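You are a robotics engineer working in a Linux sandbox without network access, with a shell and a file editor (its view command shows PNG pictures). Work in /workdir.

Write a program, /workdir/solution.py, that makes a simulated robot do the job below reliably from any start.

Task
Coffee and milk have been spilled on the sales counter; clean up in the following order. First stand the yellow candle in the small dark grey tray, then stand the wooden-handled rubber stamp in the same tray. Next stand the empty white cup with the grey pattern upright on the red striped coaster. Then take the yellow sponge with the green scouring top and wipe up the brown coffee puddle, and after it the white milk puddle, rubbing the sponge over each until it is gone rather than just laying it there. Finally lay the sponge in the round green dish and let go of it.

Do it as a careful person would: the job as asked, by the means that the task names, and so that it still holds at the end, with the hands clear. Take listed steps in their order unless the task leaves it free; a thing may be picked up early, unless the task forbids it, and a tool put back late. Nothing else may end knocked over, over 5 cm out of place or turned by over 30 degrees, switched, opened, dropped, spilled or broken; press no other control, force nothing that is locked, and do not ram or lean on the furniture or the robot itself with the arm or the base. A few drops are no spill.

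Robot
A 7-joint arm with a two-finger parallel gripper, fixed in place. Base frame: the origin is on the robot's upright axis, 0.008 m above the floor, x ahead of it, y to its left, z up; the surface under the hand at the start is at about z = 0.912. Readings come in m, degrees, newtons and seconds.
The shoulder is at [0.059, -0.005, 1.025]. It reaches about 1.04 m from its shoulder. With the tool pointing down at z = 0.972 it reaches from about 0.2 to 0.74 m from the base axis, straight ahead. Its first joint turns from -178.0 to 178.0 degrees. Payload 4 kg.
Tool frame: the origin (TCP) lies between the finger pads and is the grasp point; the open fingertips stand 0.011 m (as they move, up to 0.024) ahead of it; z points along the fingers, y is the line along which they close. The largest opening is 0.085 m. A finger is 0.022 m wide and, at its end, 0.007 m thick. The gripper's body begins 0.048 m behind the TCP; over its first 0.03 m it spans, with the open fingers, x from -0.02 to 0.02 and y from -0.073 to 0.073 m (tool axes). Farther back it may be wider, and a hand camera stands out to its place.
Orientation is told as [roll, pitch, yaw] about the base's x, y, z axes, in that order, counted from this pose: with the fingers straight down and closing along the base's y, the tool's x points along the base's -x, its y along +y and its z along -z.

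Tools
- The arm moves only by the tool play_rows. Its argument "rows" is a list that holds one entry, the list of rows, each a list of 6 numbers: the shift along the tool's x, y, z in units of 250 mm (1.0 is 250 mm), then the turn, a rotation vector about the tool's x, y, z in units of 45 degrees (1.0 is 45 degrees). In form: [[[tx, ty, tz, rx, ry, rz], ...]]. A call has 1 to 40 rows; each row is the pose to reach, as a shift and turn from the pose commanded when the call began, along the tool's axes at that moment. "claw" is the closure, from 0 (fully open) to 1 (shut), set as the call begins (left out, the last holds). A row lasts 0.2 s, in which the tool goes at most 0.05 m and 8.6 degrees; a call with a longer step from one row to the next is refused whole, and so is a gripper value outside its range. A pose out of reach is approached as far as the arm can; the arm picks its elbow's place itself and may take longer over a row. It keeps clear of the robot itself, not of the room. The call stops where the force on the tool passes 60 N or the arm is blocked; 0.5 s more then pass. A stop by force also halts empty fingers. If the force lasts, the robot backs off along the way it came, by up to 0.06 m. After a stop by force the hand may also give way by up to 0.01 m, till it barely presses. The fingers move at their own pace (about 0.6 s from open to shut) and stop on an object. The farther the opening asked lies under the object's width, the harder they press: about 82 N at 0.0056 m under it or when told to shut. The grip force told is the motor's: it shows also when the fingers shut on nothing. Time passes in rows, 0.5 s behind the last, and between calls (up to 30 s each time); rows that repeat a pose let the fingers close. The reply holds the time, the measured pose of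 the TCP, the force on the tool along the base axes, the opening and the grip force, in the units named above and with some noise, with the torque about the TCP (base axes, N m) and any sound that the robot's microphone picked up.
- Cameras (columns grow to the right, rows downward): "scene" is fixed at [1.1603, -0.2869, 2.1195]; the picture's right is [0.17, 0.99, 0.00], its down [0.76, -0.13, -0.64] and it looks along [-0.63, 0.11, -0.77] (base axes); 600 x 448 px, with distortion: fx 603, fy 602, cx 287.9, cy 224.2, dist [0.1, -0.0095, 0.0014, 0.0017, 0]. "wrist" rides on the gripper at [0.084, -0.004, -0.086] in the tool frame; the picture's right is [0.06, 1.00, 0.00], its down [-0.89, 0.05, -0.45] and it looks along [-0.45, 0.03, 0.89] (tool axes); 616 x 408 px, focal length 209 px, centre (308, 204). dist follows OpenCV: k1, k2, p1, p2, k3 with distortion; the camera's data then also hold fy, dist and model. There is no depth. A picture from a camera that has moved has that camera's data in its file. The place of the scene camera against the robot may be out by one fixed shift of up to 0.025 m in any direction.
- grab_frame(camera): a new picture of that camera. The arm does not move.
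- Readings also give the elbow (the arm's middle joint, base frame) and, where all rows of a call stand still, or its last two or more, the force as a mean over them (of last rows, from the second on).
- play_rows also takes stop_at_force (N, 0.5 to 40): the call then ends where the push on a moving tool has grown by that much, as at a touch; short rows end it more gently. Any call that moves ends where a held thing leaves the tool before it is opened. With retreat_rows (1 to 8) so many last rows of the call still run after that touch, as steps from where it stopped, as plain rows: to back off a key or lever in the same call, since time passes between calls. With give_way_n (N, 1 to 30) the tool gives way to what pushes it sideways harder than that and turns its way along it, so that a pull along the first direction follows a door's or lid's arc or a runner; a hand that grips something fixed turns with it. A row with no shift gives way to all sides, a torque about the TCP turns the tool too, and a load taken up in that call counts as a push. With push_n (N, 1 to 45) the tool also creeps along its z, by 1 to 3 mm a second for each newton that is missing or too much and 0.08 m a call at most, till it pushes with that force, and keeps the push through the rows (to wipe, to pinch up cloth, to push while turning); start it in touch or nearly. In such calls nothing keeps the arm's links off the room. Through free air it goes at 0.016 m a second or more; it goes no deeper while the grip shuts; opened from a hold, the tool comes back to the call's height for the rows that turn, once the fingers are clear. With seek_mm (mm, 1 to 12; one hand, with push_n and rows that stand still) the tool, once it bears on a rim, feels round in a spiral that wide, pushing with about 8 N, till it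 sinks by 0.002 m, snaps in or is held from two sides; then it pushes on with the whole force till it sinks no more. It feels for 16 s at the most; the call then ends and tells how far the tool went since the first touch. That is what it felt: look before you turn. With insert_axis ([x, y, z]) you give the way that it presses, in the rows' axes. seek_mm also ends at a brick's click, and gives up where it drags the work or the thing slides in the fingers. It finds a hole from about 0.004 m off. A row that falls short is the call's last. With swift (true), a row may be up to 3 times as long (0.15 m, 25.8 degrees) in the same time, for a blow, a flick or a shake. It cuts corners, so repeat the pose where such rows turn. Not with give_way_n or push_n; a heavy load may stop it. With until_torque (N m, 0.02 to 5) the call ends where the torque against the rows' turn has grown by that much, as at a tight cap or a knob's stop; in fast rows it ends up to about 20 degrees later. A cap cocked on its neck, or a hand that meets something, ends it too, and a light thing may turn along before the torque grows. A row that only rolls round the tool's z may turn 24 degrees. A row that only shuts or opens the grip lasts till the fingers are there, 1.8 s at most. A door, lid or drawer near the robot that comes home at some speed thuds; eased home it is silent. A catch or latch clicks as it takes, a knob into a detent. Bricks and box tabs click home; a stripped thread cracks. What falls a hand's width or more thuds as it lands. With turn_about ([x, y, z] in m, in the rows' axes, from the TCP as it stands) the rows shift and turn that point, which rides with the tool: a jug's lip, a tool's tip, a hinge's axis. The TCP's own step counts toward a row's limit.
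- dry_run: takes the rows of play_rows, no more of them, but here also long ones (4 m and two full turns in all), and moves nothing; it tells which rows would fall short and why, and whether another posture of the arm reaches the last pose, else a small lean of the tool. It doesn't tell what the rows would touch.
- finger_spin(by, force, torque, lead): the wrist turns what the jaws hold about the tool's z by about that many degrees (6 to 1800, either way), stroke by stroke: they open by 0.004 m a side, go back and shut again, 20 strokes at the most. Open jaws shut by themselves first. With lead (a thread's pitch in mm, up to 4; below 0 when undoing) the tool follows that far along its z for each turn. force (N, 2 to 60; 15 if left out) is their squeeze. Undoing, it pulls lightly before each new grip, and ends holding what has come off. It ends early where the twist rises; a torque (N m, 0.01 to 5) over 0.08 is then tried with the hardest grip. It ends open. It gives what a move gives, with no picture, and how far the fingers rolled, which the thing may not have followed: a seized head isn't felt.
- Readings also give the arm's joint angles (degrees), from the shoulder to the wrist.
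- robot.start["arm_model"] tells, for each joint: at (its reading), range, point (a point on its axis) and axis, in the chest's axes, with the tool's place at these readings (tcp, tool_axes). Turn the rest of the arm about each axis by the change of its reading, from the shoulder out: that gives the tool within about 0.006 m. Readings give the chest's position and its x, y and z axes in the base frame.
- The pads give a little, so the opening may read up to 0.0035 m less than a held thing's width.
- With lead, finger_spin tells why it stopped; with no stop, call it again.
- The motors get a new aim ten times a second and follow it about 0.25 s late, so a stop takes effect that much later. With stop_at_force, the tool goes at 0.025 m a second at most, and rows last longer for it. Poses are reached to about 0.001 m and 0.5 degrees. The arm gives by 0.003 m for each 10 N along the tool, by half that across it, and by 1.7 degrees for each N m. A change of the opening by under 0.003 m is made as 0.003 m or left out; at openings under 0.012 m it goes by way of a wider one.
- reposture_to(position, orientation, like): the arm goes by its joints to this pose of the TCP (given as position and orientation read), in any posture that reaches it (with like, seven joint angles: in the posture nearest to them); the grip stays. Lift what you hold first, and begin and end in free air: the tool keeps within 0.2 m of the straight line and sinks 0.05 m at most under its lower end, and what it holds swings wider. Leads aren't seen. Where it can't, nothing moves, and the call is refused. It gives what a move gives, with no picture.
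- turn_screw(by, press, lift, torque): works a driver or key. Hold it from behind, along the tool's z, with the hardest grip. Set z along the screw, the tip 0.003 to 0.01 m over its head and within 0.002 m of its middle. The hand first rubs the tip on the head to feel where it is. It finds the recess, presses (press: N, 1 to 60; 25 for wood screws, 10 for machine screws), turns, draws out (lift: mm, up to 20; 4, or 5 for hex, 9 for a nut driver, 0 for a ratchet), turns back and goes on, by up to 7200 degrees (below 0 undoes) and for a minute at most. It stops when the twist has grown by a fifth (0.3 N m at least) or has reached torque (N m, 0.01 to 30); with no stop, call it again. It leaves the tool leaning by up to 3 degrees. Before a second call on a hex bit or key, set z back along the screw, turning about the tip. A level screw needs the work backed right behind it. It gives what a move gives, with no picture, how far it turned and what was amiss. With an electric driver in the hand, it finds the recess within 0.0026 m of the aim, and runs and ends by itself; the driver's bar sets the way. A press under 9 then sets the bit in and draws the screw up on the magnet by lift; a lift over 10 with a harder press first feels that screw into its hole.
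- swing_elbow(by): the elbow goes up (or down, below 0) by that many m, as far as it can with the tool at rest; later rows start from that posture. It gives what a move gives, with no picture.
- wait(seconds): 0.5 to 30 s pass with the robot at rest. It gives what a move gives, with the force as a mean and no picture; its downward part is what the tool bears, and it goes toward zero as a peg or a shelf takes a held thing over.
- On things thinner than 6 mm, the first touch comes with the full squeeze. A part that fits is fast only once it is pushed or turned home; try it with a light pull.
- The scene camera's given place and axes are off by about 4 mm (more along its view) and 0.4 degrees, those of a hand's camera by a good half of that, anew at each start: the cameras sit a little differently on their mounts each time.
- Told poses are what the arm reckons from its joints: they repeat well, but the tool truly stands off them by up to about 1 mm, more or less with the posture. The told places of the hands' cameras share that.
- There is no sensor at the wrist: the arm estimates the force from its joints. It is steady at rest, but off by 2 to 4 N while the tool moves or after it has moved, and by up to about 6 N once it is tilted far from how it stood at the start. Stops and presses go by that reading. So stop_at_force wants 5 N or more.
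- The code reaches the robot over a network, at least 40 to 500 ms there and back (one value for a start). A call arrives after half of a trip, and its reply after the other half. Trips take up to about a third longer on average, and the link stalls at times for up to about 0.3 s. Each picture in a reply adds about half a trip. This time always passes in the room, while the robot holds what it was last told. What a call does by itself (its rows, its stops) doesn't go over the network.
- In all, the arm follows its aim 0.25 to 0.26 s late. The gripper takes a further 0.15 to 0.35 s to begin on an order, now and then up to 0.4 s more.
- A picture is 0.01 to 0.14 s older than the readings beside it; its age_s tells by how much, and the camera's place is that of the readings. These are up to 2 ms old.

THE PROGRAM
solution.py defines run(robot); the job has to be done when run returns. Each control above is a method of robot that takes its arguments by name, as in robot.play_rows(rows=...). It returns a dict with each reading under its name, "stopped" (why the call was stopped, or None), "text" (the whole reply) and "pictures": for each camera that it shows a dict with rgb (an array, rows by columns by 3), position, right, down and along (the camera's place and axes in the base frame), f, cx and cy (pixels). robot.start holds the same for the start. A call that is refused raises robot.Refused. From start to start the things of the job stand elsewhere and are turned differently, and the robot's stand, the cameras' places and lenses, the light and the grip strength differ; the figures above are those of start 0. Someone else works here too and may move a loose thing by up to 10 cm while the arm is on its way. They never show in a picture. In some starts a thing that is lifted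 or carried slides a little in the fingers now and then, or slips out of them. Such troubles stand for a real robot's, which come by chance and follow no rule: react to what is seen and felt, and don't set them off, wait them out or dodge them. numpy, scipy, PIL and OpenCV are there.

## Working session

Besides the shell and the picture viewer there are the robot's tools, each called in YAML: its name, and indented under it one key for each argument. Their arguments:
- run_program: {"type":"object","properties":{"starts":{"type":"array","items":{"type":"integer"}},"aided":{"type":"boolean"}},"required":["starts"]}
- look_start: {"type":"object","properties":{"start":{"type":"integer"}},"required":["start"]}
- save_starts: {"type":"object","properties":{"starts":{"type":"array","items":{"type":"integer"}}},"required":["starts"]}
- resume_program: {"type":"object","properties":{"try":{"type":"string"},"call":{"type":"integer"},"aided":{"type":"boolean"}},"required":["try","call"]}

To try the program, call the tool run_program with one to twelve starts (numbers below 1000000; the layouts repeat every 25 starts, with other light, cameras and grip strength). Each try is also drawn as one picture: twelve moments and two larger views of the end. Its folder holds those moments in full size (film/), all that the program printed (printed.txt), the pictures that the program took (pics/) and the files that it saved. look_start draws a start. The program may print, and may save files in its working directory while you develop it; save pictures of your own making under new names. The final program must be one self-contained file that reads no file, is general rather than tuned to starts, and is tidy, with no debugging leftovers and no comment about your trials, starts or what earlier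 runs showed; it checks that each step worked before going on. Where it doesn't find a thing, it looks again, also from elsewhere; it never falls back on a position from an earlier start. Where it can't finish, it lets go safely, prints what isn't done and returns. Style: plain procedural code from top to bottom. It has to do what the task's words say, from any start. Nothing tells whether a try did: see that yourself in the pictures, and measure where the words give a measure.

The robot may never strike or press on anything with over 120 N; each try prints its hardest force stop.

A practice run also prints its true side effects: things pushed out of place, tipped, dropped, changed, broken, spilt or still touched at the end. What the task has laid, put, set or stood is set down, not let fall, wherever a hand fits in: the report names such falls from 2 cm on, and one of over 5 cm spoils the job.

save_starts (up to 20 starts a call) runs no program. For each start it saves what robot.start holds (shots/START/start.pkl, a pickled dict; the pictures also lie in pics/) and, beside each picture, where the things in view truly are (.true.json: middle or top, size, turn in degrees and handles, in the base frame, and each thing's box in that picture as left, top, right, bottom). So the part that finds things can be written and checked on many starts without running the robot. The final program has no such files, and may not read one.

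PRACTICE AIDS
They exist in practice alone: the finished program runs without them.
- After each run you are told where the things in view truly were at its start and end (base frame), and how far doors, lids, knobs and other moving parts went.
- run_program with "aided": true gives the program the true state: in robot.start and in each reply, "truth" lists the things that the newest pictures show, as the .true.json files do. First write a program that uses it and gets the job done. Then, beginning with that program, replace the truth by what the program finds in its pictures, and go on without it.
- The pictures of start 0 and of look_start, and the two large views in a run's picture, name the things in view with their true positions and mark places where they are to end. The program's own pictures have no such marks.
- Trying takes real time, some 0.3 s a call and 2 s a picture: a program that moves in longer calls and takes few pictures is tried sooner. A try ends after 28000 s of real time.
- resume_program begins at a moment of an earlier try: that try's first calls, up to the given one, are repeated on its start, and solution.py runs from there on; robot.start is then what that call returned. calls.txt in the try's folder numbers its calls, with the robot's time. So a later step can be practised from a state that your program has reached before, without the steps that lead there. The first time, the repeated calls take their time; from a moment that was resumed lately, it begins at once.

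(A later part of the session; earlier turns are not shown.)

```bash
cd /workdir && wc -l dev/*.py && cat dev/main.py
```

```text
    48 dev/collect.py
    45 dev/common.py
     8 dev/ed.py
    26 dev/exp.py
   995 dev/main.py
   914 dev/main_v1.py
    12 dev/mont.py
    45 dev/shim.py
    10 dev/show.py
    19 dev/t1.py
    19 dev/t10.py
     9 dev/t11.py
    17 dev/t12.py
    35 dev/t2.py
    22 dev/t3.py
    13 dev/t4.py
    10 dev/t5.py
    23 dev/t6.py
     7 dev/t7.py
    23 dev/t8.py
     8 dev/t9.py
     9 dev/tab.py
   174 dev/vis.py
  2491 total
"""Tidy the sales counter: candle and stamp into the tray, cup onto the coaster, wipe up, sponge into the dish.

Lengths are in metres and angles in degrees. A pose of the hand is [x, y, z, heading, lean, roll]: the heading is
the side that the hand camera stands out to, the lean is about the line on which the fingers close, and the roll is
across that line.
"""
import itertools

import cv2
import numpy as np
from scipy.spatial.transform import Rotation

# The arm.
SHOULDER = np.array([0.06, 0.0, 1.025])
UPPER_ARM, FOREARM, HAND = 0.421, 0.314, 0.31
FULL_OPENING = 0.085
TIPS = 0.023  # how far the nearly shut fingertips stand ahead of the TCP
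CAMERA_IN_HAND = np.array([0.08, 0.0, -0.084])
FINGERS_DOWN = np.diag([-1.0, 1.0, -1.0])
TURNS = np.arange(-150, 151, 15)  # headings to choose from, counted from the bearing

# Level outlines by which things are found: (height, length, width). Without a width it is a circle; several
# widths are spread evenly from the thing's foot to its top.
OUTLINES = {
    "candle": [(0.089, 0.056, None)],
    "stamp": [(0.063, 0.030, None), (0.015, 0.061, 0.030)],
    "cup": [(0.075, 0.069, None), (0.075, 0.078, None)],
    "sponge": [(0.032, 0.090, 0.060)],
    "tray": [(0.016, 0.200, 0.110)],
    "coaster": [(0.006, 0.110, 0.110)],
    "dish": [(0.030, 0.182, None)],
    "keypad": [(0.115, 0.304, 0.210)],
    "lying candle": [(0.028, 0.093, 0.056)],
    "lying stamp": [(0.016, 0.078, (0.062, 0.062, 0.062, 0.062, 0.018, 0.015, 0.015, 0.02, 0.026, 0.03, 0.03, 0.028, 0.022, 0.01))],
    "lying cup": [(0.036, 0.078, (0.044, 0.066, 0.073, 0.076, 0.078))],
}
TOPS = {"candle": 0.095, "stamp": 0.08, "cup": 0.076, "sponge": 0.032, "tray": 0.016, "coaster": 0.006, "dish": 0.03,
        "lying candle": 0.056, "lying stamp": 0.034, "lying cup": 0.078}
# Ranges of hue (as a difference from the counter's wood), saturation and brightness (as shares of the wood's).
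COLOURS = {
    "wood": ((-9, 9), (0.5, 1.4), (0.55, 2)),
    "candle": ((4, 48), (0.3, 2), (0.25, 2)),
    "stamp": ((-2, 24), (0.5, 1.15), (0.15, 2)),
    "cup": ((-180, 180), (0, 0.62), (0.15, 2)),
    "sponge": ((50, 150), (0.4, 2), (0.05, 1.1)),
    "tray": ((-40, 40), (0, 0.66), (0.1, 0.75)),
    "coaster": ((-45, -11), (0.85, 2), (0.1, 1.2)),
    "dish": ((8, 45), (0.5, 1.5), (0.12, 1.05)),
    "keypad": ((-180, 180), (0, 0.5), (0.8, 3)),
    "coffee": ((-24, 8), (1.06, 2), (0.18, 0.84)),
    "milk": ((-180, 180), (0, 0.45), (0.6, 3)),
}
# Things to carry: height of the grasp, opening on the way in, width between the pads, opening asked to hold it.
GRASPS = {
    "candle": (0.068, 0.082, 0.056, 0.044),
    "stamp": (0.064, 0.056, 0.030, 0.018),
    "cup": (0.062, 0.085, 0.078, 0.064),
    "sponge": (0.032, 0.078, 0.060, 0.040),
}
# How far from its middle towards its top a lying thing is taken.
LYING_GRASPS = {"candle": 0.012, "stamp": 0.022, "cup": 0.012}
SPONGE_SOLE = np.array(list(itertools.product(np.linspace(-0.048, 0.048, 5), (-0.032, 0, 0.032), (0.032,))))
INSIDE_HEIGHT = {"tray": 0.006, "coaster": 0.006, "dish": 0.007}
# The cash register and the wall behind it, from the keypad's middle: (front, back, half width, height).
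REGISTER = [(-0.149, 0.25, 0.17, 0.09), (-0.107, 0.11, 0.153, 0.118), (-0.092, 0.06, 0.138, 0.135),
            (0.105, 0.22, 0.155, 0.23), (0.3, 1.0, 2.0, 0.3)]
SURE = 0.25  # the score from which a thing counts as found
CLEARANCE = 0.018  # left under the hand and what it carries
MAP_CELL = 0.005


class Trouble(Exception):
    """A step went wrong in a way that another attempt may put right."""


# Geometry

def wrap(angle):
    return (angle + 180) % 360 - 180


def unit(angle):
    return np.array([np.cos(np.radians(angle)), np.sin(np.radians(angle))])


def bearing(point):
    return np.degrees(np.arctan2(point[1] - SHOULDER[1], point[0] - SHOULDER[0]))


def radius(point):
    return np.linalg.norm(point[:2] - SHOULDER[:2])


def around(angle, distance, z, lean):
    """The pose at that bearing and distance from the shoulder, with the camera outwards."""
    return np.array([*SHOULDER[:2] + distance * unit(angle), z, angle, lean, 0.0])


def tool_axes(pose):
    return Rotation.from_euler("ZYX", [pose[3], -pose[4], pose[5] + 180], degrees=True).as_matrix()


def grid(middle, span, cell):
    steps = np.arange(-round(span / cell), round(span / cell) + 1) * cell
    return np.dstack(np.meshgrid(middle[0] + steps, middle[1] + steps)).astype(np.float32)


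MAP = grid((0.35, 0.0), 0.9, MAP_CELL)


def on_map(layer, xy):
    at = np.rint((xy[..., :2] - MAP[0, 0]) / MAP_CELL).astype(int).clip(0, len(MAP) - 1)
    return layer[at[..., 1], at[..., 0]]


def disc(size, cell=MAP_CELL):
    return (np.linalg.norm(grid((0, 0), size, cell), axis=-1) <= size + cell / 4).astype(np.uint8)


def outside_by(xy, thing):
    """How far points lie outside a thing's outline; below zero they are inside."""
    _, length, width = OUTLINES[thing["shape"]][-1]
    offset = xy - thing["xy"]
    if width is None:
        return np.linalg.norm(offset, axis=-1) - thing["scale"] * length / 2
    return np.maximum(np.abs(offset @ unit(thing["yaw"])) - thing["scale"] * length / 2,
                      np.abs(offset @ unit(thing["yaw"] + 90)) - thing["scale"] * np.max(width) / 2)


def spare_reach(pose):
    """How much farther the arm could stretch at this pose; below zero the pose is out of reach."""
    along = tool_axes(pose)[:, 2]
    wrist = pose[:3] - HAND * along
    distance = np.linalg.norm(wrist - SHOULDER)
    fold = np.arccos(np.clip((distance ** 2 + FOREARM ** 2 - UPPER_ARM ** 2) / (2 * distance * FOREARM), -1, 1))
    slope = np.arcsin((wrist[2] - SHOULDER[2]) / distance) - fold
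    bend = np.degrees(np.arccos(along @ [*np.cos(slope) * unit(bearing(wrist)), np.sin(slope)]))
    if bend > 113 or distance < 0.29 or abs(pose[3] - bearing(wrist)) > 162:
        return -0.05
    return UPPER_ARM + FOREARM - 0.012 - distance


def hand_parts(opening):
    """Corners of the gripper's convex parts in tool axes, each from two sections (half x, inner y, outer y, z)."""
    y = opening / 2
    tip = 0.024 - 0.013 * (max(opening, 0) / FULL_OPENING) ** 2.5
    pad = ((0.012, y, y + 0.008, tip), (0.014, y, y + 0.016, tip - 0.040))
    link = ((0.020, y - 0.002, y + 0.027, tip - 0.038), (0.020, y / 2, 0.063 + y / 4, tip - 0.070))
    knuckle = (link[1], (0.020, 0.0, 0.063 + y / 4, -0.078))
    palm = ((0.024, 0.0, 0.035, -0.047), (0.040, 0.0, 0.045, -0.075))
    return [np.array([(sx * x, side * v, z) for x, a, b, z in part for sx in (-1, 1) for v in (a, b)])
            for part in (pad, link, knuckle, palm) for side in (-1, 1)]


def hand_points(opening):
    """Points on the outside of the gripper, the wrist and the cameras, in tool axes."""
    points = [part[:4] + share * (part[4:] - part[:4]) for part in hand_parts(opening) for share in (0, 0.33, 0.67, 1)]
    points.append([(*0.047 * unit(a), z) for a in range(0, 360, 30) for z in (-0.1, -0.14, -0.2)])
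    points.append(list(itertools.product((0.06, 0.085, 0.11), (-0.028, 0, 0.028), (-0.07, -0.11))))
    points.append(list(itertools.product((0.075,), (-0.048, 0, 0.048), (-0.135,))))
    return np.vstack(points)


# Motion

def measured(job):
    turn = Rotation.from_euler("xyz", job["reading"]["orientation"], degrees=True).as_matrix()
    return np.array(job["reading"]["position"]), turn @ FINGERS_DOWN


def here(job):
    position, axes = measured(job)
    heading, lean, roll = Rotation.from_matrix(axes).as_euler("ZYX", degrees=True)
    by_joint = bearing(position) + job["reading"]["joint angles"][6]
    return np.array([*position, by_joint + wrap(heading - by_joint), -lean, wrap(roll - 180)])


def raised(pose, by):
    return pose + [0, 0, by, 0, 0, 0]


def steps_to(start, goal, speed, turn=38):
    change = goal - start
    count = int(np.ceil(5 * max(np.linalg.norm(change[:3]) / speed, np.linalg.norm(change[3:]) / turn, 0.2)))
    return [start + change * k / count for k in range(1, count + 1)]


def through(goals, speed):
    return [goals[0]] + [pose for start, goal in zip(goals, goals[1:]) for pose in steps_to(start, goal, speed)]


def play(job, poses, **options):
    """Run through the poses, one a row. Returns why the arm stopped early, or None."""
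    while poses:
        position, axes = measured(job)
        count = min(40, sum(1 for _ in itertools.takewhile(lambda p: abs(p[3] - poses[0][3]) < 160, poses)))
        rows = [[*axes.T @ (p[:3] - position) / 0.25,
                 *Rotation.from_matrix(axes.T @ tool_axes(p)).as_rotvec(degrees=True) / 45] for p in poses[:count]]
        job["reading"] = job["robot"].play_rows(rows=[np.array(rows).tolist()], **options)
        if job["held"] and not holds(job, job["held"]):
            name, job["held"] = job["held"], None
            job["things"][name]["xy"] = here(job)[:2]
            raise Trouble(f"the {name} slipped out of the fingers")
        if job["reading"]["stopped"]:
            return job["reading"]["stopped"]
        if np.linalg.norm(measured(job)[0] - poses[count - 1][:3]) > 0.015:
            return "it fell short of its aim"
        poses = poses[count:]
    return None


def move(job, *goals, speed=0.15, **options):
    stopped = play(job, through([here(job), *goals], speed)[1:], **options)
    if stopped:
        raise Trouble(f"the arm stopped: {stopped}")


def travel(job, goal):
    """Go up, round the shoulder above everything on the counter, and on to the goal."""
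    start, way = here(job), []
    for share in np.linspace(0, 1, 2 + int(abs(bearing(goal) - bearing(start)) / 25)):
        pose = start + share * (goal - start)
        angle, distance = (f(start) + share * (f(goal) - f(start)) for f in (bearing, radius))
        pose[:2] = SHOULDER[:2] + distance * unit(angle)
        way.append(pose)
    high = max(job["counter"] + 0.17, *clear_heights(job, through(way, 0.05)))
    move(job, *[within_reach(raised(pose, max(high - pose[2], 0))) for pose in way], goal, speed=0.2)


def within_reach(pose):
    """The pose, drawn in towards the shoulder as far as is needed."""
    pose = pose.copy()
    while spare_reach(pose) < 0 and radius(pose) > 0.4:
        pose[:2] -= 0.01 * unit(bearing(pose))
    return pose


def set_opening(job, opening):
    job["reading"] = job["robot"].play_rows(rows=[[[0.0] * 6] * 4], claw=float(np.clip(1 - opening / FULL_OPENING, 0, 1)))


def holds(job, name):
    return job["reading"]["grip_force"] > 1.5 and 0.003 < job["reading"]["grip_width"] < GRASPS[name][2] + 0.012


def touch_down(job, depth):
    """Lower the hand gently, by that much at most, until it stops twice at one height. Returns whether it did."""
    lowest, last = raised(here(job), -depth), np.inf
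    while play(job, steps_to(here(job), lowest, 0.008), stop_at_force=6):
        if last - here(job)[2] < 0.0015:
            return True
        last = here(job)[2]
    return False


# Pictures

def project(view, points):
    x, y, z = np.moveaxis((np.asarray(points, np.float32) - view["position"]) @ view["axes"], -1, 0)
    scale = np.float32(view["f"]) / np.maximum(z, 1e-3)
    return np.stack([view["cx"] - 0.5 + x * scale, view["cy"] - 0.5 + y * scale], -1).astype(np.float32)


def corners(job, name):
    """Points round a thing where it was last seen."""
    thing = job["things"][name]
    _, length, width = OUTLINES[thing["shape"]][-1]
    if width is None or thing["shape"] == "stamp":
        rim = [(length / 2 + 0.005) * unit(angle) for angle in range(0, 360, 30)]
    else:
        along, across = (length / 2 + 0.007) * unit(thing["yaw"]), (np.max(width) / 2 + 0.005) * unit(thing["yaw"] + 90)
        rim = [u * along + v * across for u in np.linspace(-1, 1, 5) for v in (-1, 0, 1)]
    foot = foot_height(job, name, thing["xy"])
    return np.array([(*thing["xy"] + point, foot + z) for point in rim for z in (0, TOPS[thing["shape"]] + 0.004)])


def hiding(view, bodies):
    """The view with these convex bodies marked as not seen."""
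    seen = np.ones_like(view["seen"])
    for body in bodies:
        cv2.fillConvexPoly(seen, cv2.convexHull(project(view, body).clip(-5000, 5000).astype(np.int32)), 0)
    return dict(view, seen=seen * view["seen"])


def make_view(job, picture):
    """A hand camera picture with its colours set against the wood's, and what the hand hides marked."""
    rgb = cv2.GaussianBlur(np.asarray(picture["rgb"], np.float32) / 255, (0, 0), 0.7)
    view = {key: picture[key] for key in ("f", "cx", "cy")}
    view["position"] = np.array(picture["position"], np.float32)
    view["axes"] = np.array([picture["right"], picture["down"], picture["along"]], np.float32).T
    position, axes = measured(job)
    parts = hand_parts(job["reading"]["grip_width"]) + ([job["grasp"]["corners"]] if job["held"] else [])
    view = hiding(dict(view, seen=np.ones(rgb.shape[:2], np.float32)), [position + part @ axes.T for part in parts])
    view["seen"] = cv2.erode(view["seen"], np.ones((11, 11)))
    hue, saturation, value = cv2.split(cv2.cvtColor(rgb, cv2.COLOR_RGB2HSV))
    wood = (hue > 10) & (hue < 36) & (saturation > 0.45) & (view["seen"] > 0)
    if wood.mean() > 0.01:
        wood &= value > 0.7 * np.percentile(value[wood], 97)
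        job["wood"] = [np.median(channel[wood]) for channel in (hue, saturation, value)]
    view["tone"] = np.dstack([wrap(hue - job["wood"][0]), saturation / job["wood"][1], value / job["wood"][2]])
    view["log"] = np.log(rgb + 0.12)
    return view


def snap(job):
    return make_view(job, job["robot"].grab_frame(camera="wrist")["pictures"]["wrist"])


def look_from(job, pose):
    """Take a picture from that pose, or from as near to it as reach and room allow."""
    pose = within_reach(pose)
    pose[2] = max(pose[2], clear_heights(job, [pose])[0])
    travel(job, within_reach(pose))
    return snap(job)


def look_at(job, xy, side=0.0):
    """Take a picture of a place on the counter from that far to one side. What is held stays level and low."""
    if job["held"]:
        heading, lean = here(job)[3], job["grasp"]["pose"][4]
        stand = xy + side * unit(heading + 90) - 0.001 * lean * unit(heading)
        carry(job, within_reach(np.array([*stand, job["grasp"]["pose"][2] + 0.01, heading, lean, 0])))
        return snap(job)
    pose = around(bearing(xy), 0, 0, np.interp(radius(xy), (0.3, 0.45, 0.8), (10, 22, 35)))
    pose[:3] = [*xy, job["counter"]] - tool_axes(pose) @ (CAMERA_IN_HAND + [-0.07, side, 0.335])
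    return look_from(job, pose)


def look_down_on(job, xy):
    """Take a picture with the camera straight over a place on the counter."""
< truncated lines 356-705 >
... and reach, both here and where the thing is to go."""
    thing, points = job["things"][name], hand_points(GRASPS[name][1])
    heights, at_holder = obstacles(job, name), obstacles(job, name, holder)
    headings, leans, rolls = bearing(thing["xy"]) + np.arange(-150, 151, 10), (0, 10, 20, 30, 40), (0,)
    if name == "sponge":
        headings, leans, rolls = thing["yaw"] + np.arange(-360, 361, 180), (0, 10, 20, 30), range(-10, 11, 5)
    choices = []
    for lean in leans:
        later = plan_release(job, name, spots(job, name, holder), lean, at_holder)[0]
        later += (lean / (10 if name == "sponge" else 40)) ** 2
        poses = [hand_pose(job, name, thing["xy"], heading, lean, roll) for heading in headings for roll in rolls]
        choices += [(later + pose_cost(job, heights, points, pose), pose) for pose in poses]
    return dict(zip(("cost", "pose"), cheapest(choices)))


def lying_grasps(job, name, xy, yaw, heights):
    """Each (cost, pose, lean at which it would be upright) for taking a thing that lies at xy, its top towards yaw."""
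    points = hand_points(GRASPS[name][1])
    height = OUTLINES["lying " + name][0][0]
    middle = np.array([*xy + LYING_GRASPS[name] * unit(yaw), foot_height(job, name, xy) + height])
    grasps = []
    for about, lean in itertools.product((0, 180), range(-30, 61, 10)):
        pose = np.array([*middle, bearing(xy) + wrap(yaw + about - bearing(xy)), lean, 0])
        pose[:3] -= max(0.004, (0.029 - height) / np.cos(np.radians(min(lean, 30)))) * tool_axes(pose)[:, 2]
        grasps.append((pose_cost(job, heights, points, pose) + (lean / 40) ** 2, pose, lean + 90 - about))
    return grasps


def plan_righting(job, name):
    """A grasp of a lying thing and the pose at which to let go again: upright, or else lying more handily."""
    thing, heights = job["things"][name], obstacles(job, name)
    places = sorted(roomy_places(job, heights)[:4], key=lambda xy: np.linalg.norm(xy - thing["xy"]))
    upright = {lean: plan_release(job, name, places, lean, heights) for lean in (-40, -30, 60, 70)}
    grasps = lying_grasps(job, name, thing["xy"], thing["yaw"], heights)
    choices = [(cost + upright[lean][0], pose, raised(upright[lean][1], -0.004)) for cost, pose, lean in grasps if lean in upright]
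    for (rank, xy), yaw in itertools.product(enumerate(places), range(0, 360, 20)):
        there = lying_grasps(job, name, xy, yaw, heights)
        later = 8 + 2 * rank + 2 * min(cost + upright[lean][0] for cost, _, lean in there if lean in upright)
        choices += [(later + first[0] + second[0], first[1], second[1]) for first, second in zip(grasps, there)]
    return dict(zip(("cost", "pose", "then"), cheapest(choices)))


# Picking up and setting down

def slide_sponge(job):
    """Hook the shut fingers behind the sponge and draw it to where there is more room to take it."""
    sponge, heights = job["things"]["sponge"], obstacles(job, "sponge")
    body = np.vstack([hand_points(GRASPS["sponge"][1]), SPONGE_SOLE]) @ tool_axes([0, 0, 0, sponge["yaw"], 0, 0]).T
    body = body[body[:, 2] < 0.06] + [*sponge["xy"], job["counter"] + 0.026]
    shifts = [(way, np.append(0.035 * unit(way + off), 0)) for way in sponge["yaw"] + np.array([-90, 90]) for off in (0, -20, 20)]
    _, way, shift = cheapest((crowding(job, heights, body + shift), way, shift) for way, shift in shifts)
    tips = np.array([*sponge["xy"] - 0.039 * unit(way), job["counter"] + 0.017])
    poses = [np.array([*tips, bearing(tips) + wrap(way + side * 90 - bearing(tips)), 0, side * 35]) for side in (-1, 1)]
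    pose = min(poses, key=lambda pose: abs(pose[3] - bearing(pose)))
    pose[:3] -= TIPS * tool_axes(pose)[:, 2]
    set_opening(job, 0)
    travel(job, raised(pose, 0.07))
    play(job, steps_to(here(job), pose, 0.02), stop_at_force=10)
    play(job, steps_to(here(job), here(job) + [*shift, 0, 0, 0], 0.02), stop_at_force=15)
    move(job, raised(here(job), 0.07), speed=0.06)
    set_opening(job, GRASPS["sponge"][1])


def approach(job, name, holder):
    """Bring the open hand over a thing, and make sure from close by that it is still there."""
    before = np.inf
    for attempt in range(7):
        thing = locate(job, name)
        job["grasp"] = grasp = plan_grasp(job, name, holder) if thing["shape"] == name else plan_righting(job, name)
        if grasp["cost"] >= 1000:
            raise Trouble(f"the {name} or the {holder} is out of reach")
        if name == "sponge" and grasp["cost"] > 7 and attempt < 3:
            slide_sponge(job)
            continue
        set_opening(job, GRASPS[name][1])
        travel(job, raised(grasp["pose"], 0.07))
        if "then" in grasp:
            return
        close = refine(job, [snap(job)], name, thing)
        if close["score"] > 0.15 and np.linalg.norm(close["xy"] - thing["xy"]) < 0.008:
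            grasp["pose"][:2] += 0.7 * (close["xy"] - thing["xy"])
            return
        if np.linalg.norm(thing["xy"] - before) < 0.005:
            return
        before = thing["xy"]
    raise Trouble(f"the {name} does not stay where it was seen")


def pick_up(job, name, holder):
    _, opening, _, asked = GRASPS[name]
    approach(job, name, holder)
    pose = job["grasp"]["pose"]
    job["failed"].append(pose)
    if play(job, steps_to(here(job), pose, 0.02), stop_at_force=9):
        move(job, raised(here(job), 0.05))
        raise Trouble(f"the hand met something on its way down to the {name}")
    set_opening(job, asked)
    if not holds(job, name):
        set_opening(job, opening)
        move(job, raised(here(job), 0.06))
        raise Trouble(f"the fingers missed the {name}")
    job["failed"].pop()
    job["grasp"]["corners"] = (corners(job, name) - pose[:3]) @ tool_axes([*pose[:5], 0])
    job["held"] = name


def carry(job, goal):
    """Bring the held thing over the goal pose by a way that keeps it low and over the counter."""
    start, choices = here(job), []
    middle = (start + goal) / 2
    well_inside = cv2.erode((job["top"] | (job["fixtures"] > 0)).astype(np.uint8), disc(0.06))
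    for bend in (0, -0.04, 0.04, -0.08, 0.08):
        way = np.array(through([start, middle + [*bend * unit(bearing(middle)), 0, 0, 0, 0], goal], 0.07))
        need = cv2.dilate(clear_heights(job, way), np.ones((3, 1))).ravel()
        way[:, 2] = np.clip(need, np.linspace(0, goal[2] + CLEARANCE, len(way)), job["counter"] + 0.24)
        awkward = np.mean([spare_reach(pose) < 0 for pose in way]) + 0.05 * (1 - on_map(well_inside, way).mean())
        choices.append((way[:, 2].mean() + 0.3 * way[:, 2].max() + 0.05 * abs(bend) + awkward, way))
    move(job, *map(within_reach, cheapest(choices)[1]), speed=0.08)


def lower_and_let_go(job, pose):
    name = job["held"]
    if here(job)[2] > pose[2] + 0.04:
        move(job, raised(pose, 0.03), speed=0.06)
    if not touch_down(job, here(job)[2] - pose[2] + 0.022):
        raise Trouble(f"nothing bore the {name}")
    job["held"], job["things"][name]["xy"] = None, here(job)[:2]
    set_opening(job, GRASPS[name][1])
    move(job, raised(here(job), 0.065), speed=0.06)


def set_down(job, name, holder):
    for _ in range(3):
        cost, pose = plan_release(job, name, spots(job, name, holder), job["grasp"]["pose"][4], obstacles(job, name, holder))
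        if cost >= 1000:
            raise Trouble(f"the {holder} is out of reach with this grasp")
        carry(job, pose)
        if refine(job, [snap(job)], holder, job["things"][holder])["score"] > 0.17:
            return lower_and_let_go(job, pose)
        before = job["things"][holder]["xy"]
        if np.linalg.norm(locate(job, holder)["xy"] - before) < 0.008:
            carry(job, pose)
            return lower_and_let_go(job, pose)
    raise Trouble(f"the {holder} was not seen under the {name}")


def is_in(job, name, holder):
    """Look whether the thing stands well inside the holder."""
    upright = locate(job, name)["shape"] == name
    locate(job, holder)
    return upright and depth_in(job, name, holder) > 0.03


def pick_up_upright(job, name, holder):
    """Take hold of a thing; if it has fallen over, stand it up on the counter first."""
    for _ in range(4):
        pick_up(job, name, holder)
        if "then" not in job["grasp"]:
            return
        carry(job, job["grasp"]["then"])
        lower_and_let_go(job, job["grasp"]["then"])
    raise Trouble(f"the {name} would not stand up")


def put(job, name, holder):
    """Bring a thing into its holder, unless it is there already."""
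    if job["held"] != name:
        if depth_in(job, name, holder) > 0 and is_in(job, name, holder):
            return
        locate(job, holder)
        pick_up_upright(job, name, holder)
    set_down(job, name, holder)
    if not is_in(job, name, holder):
        raise Trouble(f"the {name} does not stand well inside the {holder}")


# Wiping

def plan_strokes(job, name, points):
    """Pairs of poses between which to rub, so that the sponge passes over the points and the hand meets nothing."""
    heights, middle = obstacles(job, "sponge", name), points.mean(0)
    body = np.vstack([hand_points(GRASPS["sponge"][3]), SPONGE_SOLE])
    places = np.insert(grid(middle, 0.08, MAP_CELL).reshape(-1, 2), 2, job["counter"] + 0.026, axis=1)
    aims = np.vstack([points + 0.008 * unit(angle) for angle in range(0, 360, 90)])
    lean, choices = job["grasp"]["pose"][4], []
    for heading in bearing(middle) + TURNS:
        costs = crowding(job, heights, places[:, None] + body @ tool_axes([0, 0, 0, heading, lean, 0]).T)
        free, axes = places[costs < 8], np.array([unit(heading), unit(heading + 90)]).T
        if len(free):
            gaps = np.linalg.norm((aims[:, None] - free[:, :2]) @ axes / (0.042, 0.024), axis=-1)
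            cost = gaps.min(1).max() + gaps.min(1).mean() + abs(heading - here(job)[3]) / 2000
            choices.append((cost, heading, axes, free[gaps.argmin(1)]))
    if not choices:
        raise Trouble(f"there is no room to wipe up the {name}")
    _, heading, axes, stops = min(choices, key=lambda choice: choice[0])
    along, across = (stops[:, :2] @ axes).T
    strokes = []
    for line in np.linspace(along.min() + 0.006, along.max() - 0.006, 2 + int(np.ptp(along) / 0.025)):
        ends = [(np.maximum(np.abs(along - line), 0.006) * 10 + side * across).argmin() for side in (-1, 1)]
        strokes.append([np.array([*stops[end], heading, lean, 0]) for end in ends])
    return strokes


def rub(job, strokes):
    """Press the sponge on the counter and rub to and fro along each stroke, from the first to the last and back."""
    first = raised(strokes[0][0], 0.006)
    carry(job, first)
    move(job, raised(first, 0.016), speed=0.06)
    if not touch_down(job, 0.034):
        raise Trouble("the sponge did not meet the counter")
    for ends in strokes + strokes[::-1]:
        move(job, *[raised(end, here(job)[2] - end[2]) for end in ends + ends[:1]], speed=0.06, push_n=8)
    move(job, raised(here(job), 0.04), speed=0.06)


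def locate_puddle(job, name):
    """Outline a puddle from close by; if it isn't known or isn't there, search the whole counter for it."""
    for again in (False, True):
        if again:
            job["puddles"][name] = find_puddle(job, sweep(job), name)
        if job["puddles"][name].any():
            found = find_puddle(job, look_round(job, MAP[job["puddles"][name] > 0].mean(0)), name)
            if found.any() or again:
                job["puddles"][name] |= found
                return
    raise Trouble(f"the {name} puddle was not found")


def wipe(job, name):
    """Rub a puddle away with the sponge, looking after each round for what is left."""
    if job["held"] != "sponge":
        locate(job, "dish")
        pick_up(job, "sponge", "dish")
    points = MAP[job["puddles"][name] > 0]
    middle = points.mean(0)
    for _ in range(3):
        rub(job, plan_strokes(job, name, points))
        points = residue(job, look_round(job, middle), name)
        if len(points) < 5:
            break
    if len(points) > 40:
        raise Trouble(f"some {name} is left")
    del job["puddles"][name]


# The job

def free_hand(job):
    """Set down what is held where it was taken from, or else just open the fingers, and rise."""
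    if job["held"]:
        carry(job, job["grasp"]["pose"])
        lower_and_let_go(job, job["grasp"]["pose"])
    else:
        set_opening(job, max(job["reading"]["grip_width"], 0.034))
        pose = here(job)
        move(job, within_reach(raised(pose, max(job["counter"] + 0.15 - pose[2], 0))), speed=0.08)


def persist(job, step, *what):
    """Attempt a step several times. Returns whether it worked."""
    for _ in range(3):
        try:
            step(job, *what)
            return True
        except (Trouble, job["robot"].Refused) as trouble:
            print(f"Trouble: {trouble}.")
        try:
            free_hand(job)
        except (Trouble, job["robot"].Refused) as trouble:
            print(f"Trouble while freeing the hand: {trouble}.")
    return False


def feel_counter(job):
    """Measure the counter's height by touching it with the fingertips where there is most room."""
    heights, points = obstacles(job), hand_points(0.03)
    xy = roomy_places(job, heights)[0]
    poses = [np.array([*xy, job["counter"] + TIPS, bearing(xy) + turn, 0, 0]) for turn in TURNS]
    pose = min(poses, key=lambda pose: pose_cost(job, heights, points, pose))
    set_opening(job, 0.03)
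    travel(job, raised(pose, 0.1))
    touched = not play(job, steps_to(here(job), raised(pose, 0.01), 0.025), stop_at_force=9) and touch_down(job, 0.024)
    height = here(job)[2] - TIPS
    move(job, raised(pose, 0.1))
    if not touched:
        raise Trouble("the counter was not felt where it was seen")
    job["counter"] = height


def prepare(job):
    take_posture(job)
    survey(job, sweep(job))
    feel_counter(job)


def withdraw(job):
    travel(job, around(bearing(here(job)), 0.35, job["counter"] + 0.26, 10))


def run(robot):
    job = {"robot": robot, "reading": robot.start, "held": None, "things": {}, "puddles": {}, "failed": [], "counter": 0.93,
           "wood": (26, 0.66, 0.8), "top": np.ones(MAP.shape[:2], bool), "fixtures": np.zeros(MAP.shape[:2], np.float32)}
    steps = [("look the counter over", prepare),
             ("stand the candle in the tray", put, "candle", "tray"),
             ("stand the stamp in the tray", put, "stamp", "tray"),
             ("stand the cup on the coaster", put, "cup", "coaster"),
             ("find the coffee", locate_puddle, "coffee"),
             ("find the milk", locate_puddle, "milk"),
             ("wipe up the coffee", wipe, "coffee"),
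             ("wipe up the milk", wipe, "milk"),
             ("lay the sponge in the dish", put, "sponge", "dish")]
    while steps and persist(job, *steps[0][1:]):
        print(f"Done: {steps.pop(0)[0]}.")
    persist(job, withdraw)
    for step in steps:
        print(f"Not done: {step[0]}.")
```

```bash
cd /workdir && cat dev/exp.py dev/shim.py dev/build.sh dev/common.py dev/ed.py dev/show.py; ls runs shots
```

```text
def newjob(robot): return {"robot": robot, "reading": robot.start, "held": None, "things": {}, "puddles": {}, "failed": [], "counter": 0.93,
           "wood": (26, 0.66, 0.8), "top": np.ones(MAP.shape[:2], bool), "fixtures": np.zeros(MAP.shape[:2], np.float32)}
def topple(job,name,holder,k):
    g=globals(); real=g['plan_grasp']
    def pg(job,name,holder):
        t=job['things'][name]; h=obstacles(job,name); pts=hand_points(GRASPS[name][1])
        P=[hand_pose(job,name,t['xy'],bearing(t['xy'])+a,45) for a in TURNS]
        return dict(zip(('cost','pose'),cheapest((pose_cost(job,h,pts,p),p) for p in P)))
    g['plan_grasp']=pg
    try: pick_up(job,name,holder)
    finally: g['plan_grasp']=real
    h=obstacles(job,name); pts=np.vstack([hand_points(.085),job['grasp']['corners']]); t=job['things'][name]
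    rng=np.random.default_rng(int(t['xy'][0]*100)+k)
    P=[np.array([*xy+.02*unit(bearing(xy)+a),job['counter']+.05,bearing(xy)+a,-25,0]) for xy in roomy_places(job,h) for a in TURNS]
    p=cheapest((pose_cost(job,h,pts,p)+3*rng.random()+10*np.linalg.norm(p[:2]-t['xy']),p) for p in P)[1]
    carry(job,p); lower_and_let_go(job,p)
def run(robot):
    job=newjob(robot); prepare(job)
    for name,holder in (('candle','tray'),('stamp','tray'),('cup','coaster')):
        if not persist(job,topple,name,holder,0): continue
        set_opening(job,.085); xy=job['things'][name]['xy']
        V=[look_at(job,xy,s) for s in (0,.07,-.07)]; f=find(job,V,'lying '+name,xy,.14)
        if f['score']>.05: xy=f['xy']; job['things'][name]=f
        for s in (-.02,.02): look_down_on(job,xy+s*unit(bearing(xy)+90))
        if name=='candle':
            for s in (-.16,.16): look_down_on(job,xy+s*unit(f['yaw']))


# ---- development shim (not part of the final program)
import pickle as _pk, traceback as _tb
_TR = []
def _f(x):
    if isinstance(x, dict):
        return 'job' if 'robot' in x else 'view' if 'tone' in x else '{' + ' '.join(f'{k}={_f(v)}' for k, v in x.items()) + '}'
    if isinstance(x, np.ndarray): return str(np.round(x.astype(float), 3).tolist()) if x.size <= 8 else f'arr{x.shape}'
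    if isinstance(x, (list, tuple)): return '(' + ','.join(map(_f, x)) + ')' if len(x) <= 4 else f'list{len(x)}'
    if isinstance(x, (float, np.floating)): return f'{x:.3f}'
    return str(x)
def _trace(name):
    fn = globals()[name]
    def g(*a, **k):
        _trace.depth += 1
        try: r = fn(*a, **k)
        finally: _trace.depth -= 1
        if _trace.depth == 0: _TR.append(f"   {name} {' '.join(x for x in a if isinstance(x, str))} -> {_f(r)}")
        return r
    globals()[name] = g
_trace.depth = 0
for _n in 'find refine plan_grasp plan_release counter_height find_puddle plan_strokes residue plan_righting wick_shows'.split():
    if _n in globals(): _trace(_n)
class _Rec:
    def __init__(s, robot): s.r = robot; s.start = robot.start; s.Refused = robot.Refused; s.log = [('start', {}, robot.start)]
    def __getattr__(s, n):
        def call(**k):
            try: r = getattr(s.r, n)(**k)
            except s.Refused as e:
                s.log.append((n, k, str(e))); _TR.append(f'{len(s.log)-1} {n} REFUSED {e}'); raise
            s.log.append((n, k, r))
            o = {a: b for a, b in k.items() if a not in ('rows', 'position', 'orientation', 'like')}
            _TR.append(f"{len(s.log)-1} {n[:4]} {_f(o)}" + ('' if 'position' not in r else f" t{r['time_s']} {_f(np.array(r['position']))} {[round(x) for x in r['orientation']]} F{r['contact_force']} w{r['grip_width']} g{r['grip_force']} {(r['stopped'] or '')[:70]} {[v for a, v in r.items() if 'sound' in a or 'hear' in a] or ''}").replace(', ', ','))
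            return r
        return call
_run = run
_print = print
def print(*a):
    _TR.append('PRINT ' + ' '.join(map(str, a))); _print(*a)
def run(robot):
    rec = _Rec(robot)
    try: _run(rec)
    finally:
        _pk.dump(rec.log, open('rec.pkl', 'wb')); open('trace.txt', 'w').write('\n'.join(_TR) + '\n')
cat /workdir/dev/main.py /workdir/dev/shim.py > /workdir/solution.py; python3 -c "import sys; sys.path.insert(0,'/workdir'); import solution"
import pickle, glob, numpy as np, cv2, sys
sys.path.insert(0,'/workdir'); sys.path.insert(0,'/workdir/dev')
from mont import mont
def load(d):
    L=pickle.load(open(d+'/log.pkl','rb')); T={}
    for e in L:
        for t in e[1].get('truth',[]): T.setdefault(t['name'],t)
    return [(e[0],e[1]['pictures']['wrist']) for e in L if 'wrist' in e[1]['pictures']], T
RUNS=sorted(glob.glob('/workdir/runs/006_*'),key=lambda s:int(s.split('start')[1]))
def proj(v,P):
    d=np.asarray(P)-v['position']; z=np.maximum(d@v['along'],1e-3)
    return np.stack([v['cx']+v['f']*(d@v['right'])/z, v['cy']+v['f']*(d@v['down'])/z],-1)
NAMES=dict(candle='beeswax candle',tray='jewellery tray',stamp='rubber stamp',cup='white dye cup',coaster='felted coaster',sponge='sponge',dish='glazed dish')
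from scipy.spatial.transform import Rotation
def loadv(d,vis):
    L=pickle.load(open(d+'/log.pkl','rb')); out=[]
    for tag,g,r in L:
        if 'wrist' not in g['pictures']: continue
        R=Rotation.from_euler('xyz',r['orientation'],degrees=True).as_matrix()@np.diag([-1.,1,-1])
        v=vis.make_view(g['pictures']['wrist'],[c@R.T+r['position'] for c in vis.hand_parts(r['grip_width'])]); v['rgb']=g['pictures']['wrist']['rgb']
        out.append((tag,v))
    return out, load(d)[1]
def newjob(M): return {"robot": None, "reading": None, "held": None, "things": {}, "puddles": {}, "failed": [], "counter": 0.93, "wood": (26, 0.66, 0.8), "top": np.ones(M.MAP.shape[:2], bool)}
def mviews(d,M,job):
    import os
    out=[]
    if os.path.exists(d+'/log.pkl'):
        for tag,g,r in pickle.load(open(d+'/log.pkl','rb')):
            if 'wrist' not in g['pictures']: continue
            job['reading']=r; v=M.make_view(job,g['pictures']['wrist']); v['rgb']=g['pictures']['wrist']['rgb']; v['tag']=tag; v['reading']=r; out.append(v)
    else:
        for i,(n,k,r) in enumerate(pickle.load(open(d+'/rec.pkl','rb'))):
            if isinstance(r,str): continue
            if 'position' in r: job['reading']=r
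            if n=='grab_frame' and 'wrist' in r['pictures']:
                v=M.make_view(job,r['pictures']['wrist']); v['rgb']=r['pictures']['wrist']['rgb']; v['tag']='survey' if len(out)<11 else i; v['call']=i; v['reading']=job['reading']; v['pic']=r['pictures']['wrist']; out.append(v)
    return out
def getjob(d,M):
    import os
    job=newjob(M); job['fixtures']=np.zeros(M.MAP.shape[:2],np.float32); V=mviews(d,M,job)
    if os.path.exists(d+'/job2.pkl'): return pickle.load(open(d+'/job2.pkl','rb')),V
    M.survey(job,[v for v in V if v['tag']=='survey']); pickle.dump(job,open(d+'/job2.pkl','wb')); return job,V
def truth(s):
    import json
    return {t['name']:t for f in ('scene','wrist') for t in json.load(open(f'/workdir/shots/{s}/pics/000_{f}.true.json'))['things']}
P='/workdir/dev/main.py'
def rep(a,b,n=1):
    s=open(P).read(); assert s.count(a)==n,(s.count(a),a); open(P,'w').write(s.replace(a,b))
def fn(name,new):
    "replace top-level function"
    import re
    s=open(P).read(); a=s.index(f'\ndef {name}(')+1; m=re.search(r'\n\n\n',s[a:]); b=a+m.start() if m else len(s.rstrip())
    open(P,'w').write(s[:a]+new.strip('\n')+s[b:] if new.strip() else s[:a]+s[b+3:])
import sys,pickle
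sys.path.insert(0,'/workdir/dev')
from mont import mont
import cv2
ims=[]
for a in sys.argv[3:]:
    d,c=a.split(':'); L=pickle.load(open('/workdir/runs/'+d+'/rec.pkl','rb'))
    for i in c.split(','):
        im=list(L[int(i)][2]['pictures'].values())[0]['rgb'][...,::-1].copy(); cv2.putText(im,d+':'+i,(4,400),0,.6,(0,255,0),2); ims.append(im)
mont(ims,int(sys.argv[1]),'/workdir/dev/a.png',float(sys.argv[2]))
runs:
003_start3
004_start3
005_start3
006_start0
006_start1
006_start13
006_start17
006_start18
006_start2
006_start21
006_start23
006_start24
006_start5
007_start13
008_start13
009_start13
010_start13
011_start0
011_start1
011_start17
012_start0
012_start1
012_start16
013_start16
014_start16
015_start1
015_start16
015_start2
015_start3
015_start4
015_start5
015_start6
015_start7

shots:
0
1
10
11
12
13
14
15
16
17
18
19
2
20
21
22
23
24
25
26
27
28
29
3
4
5
6
7
8
9
```

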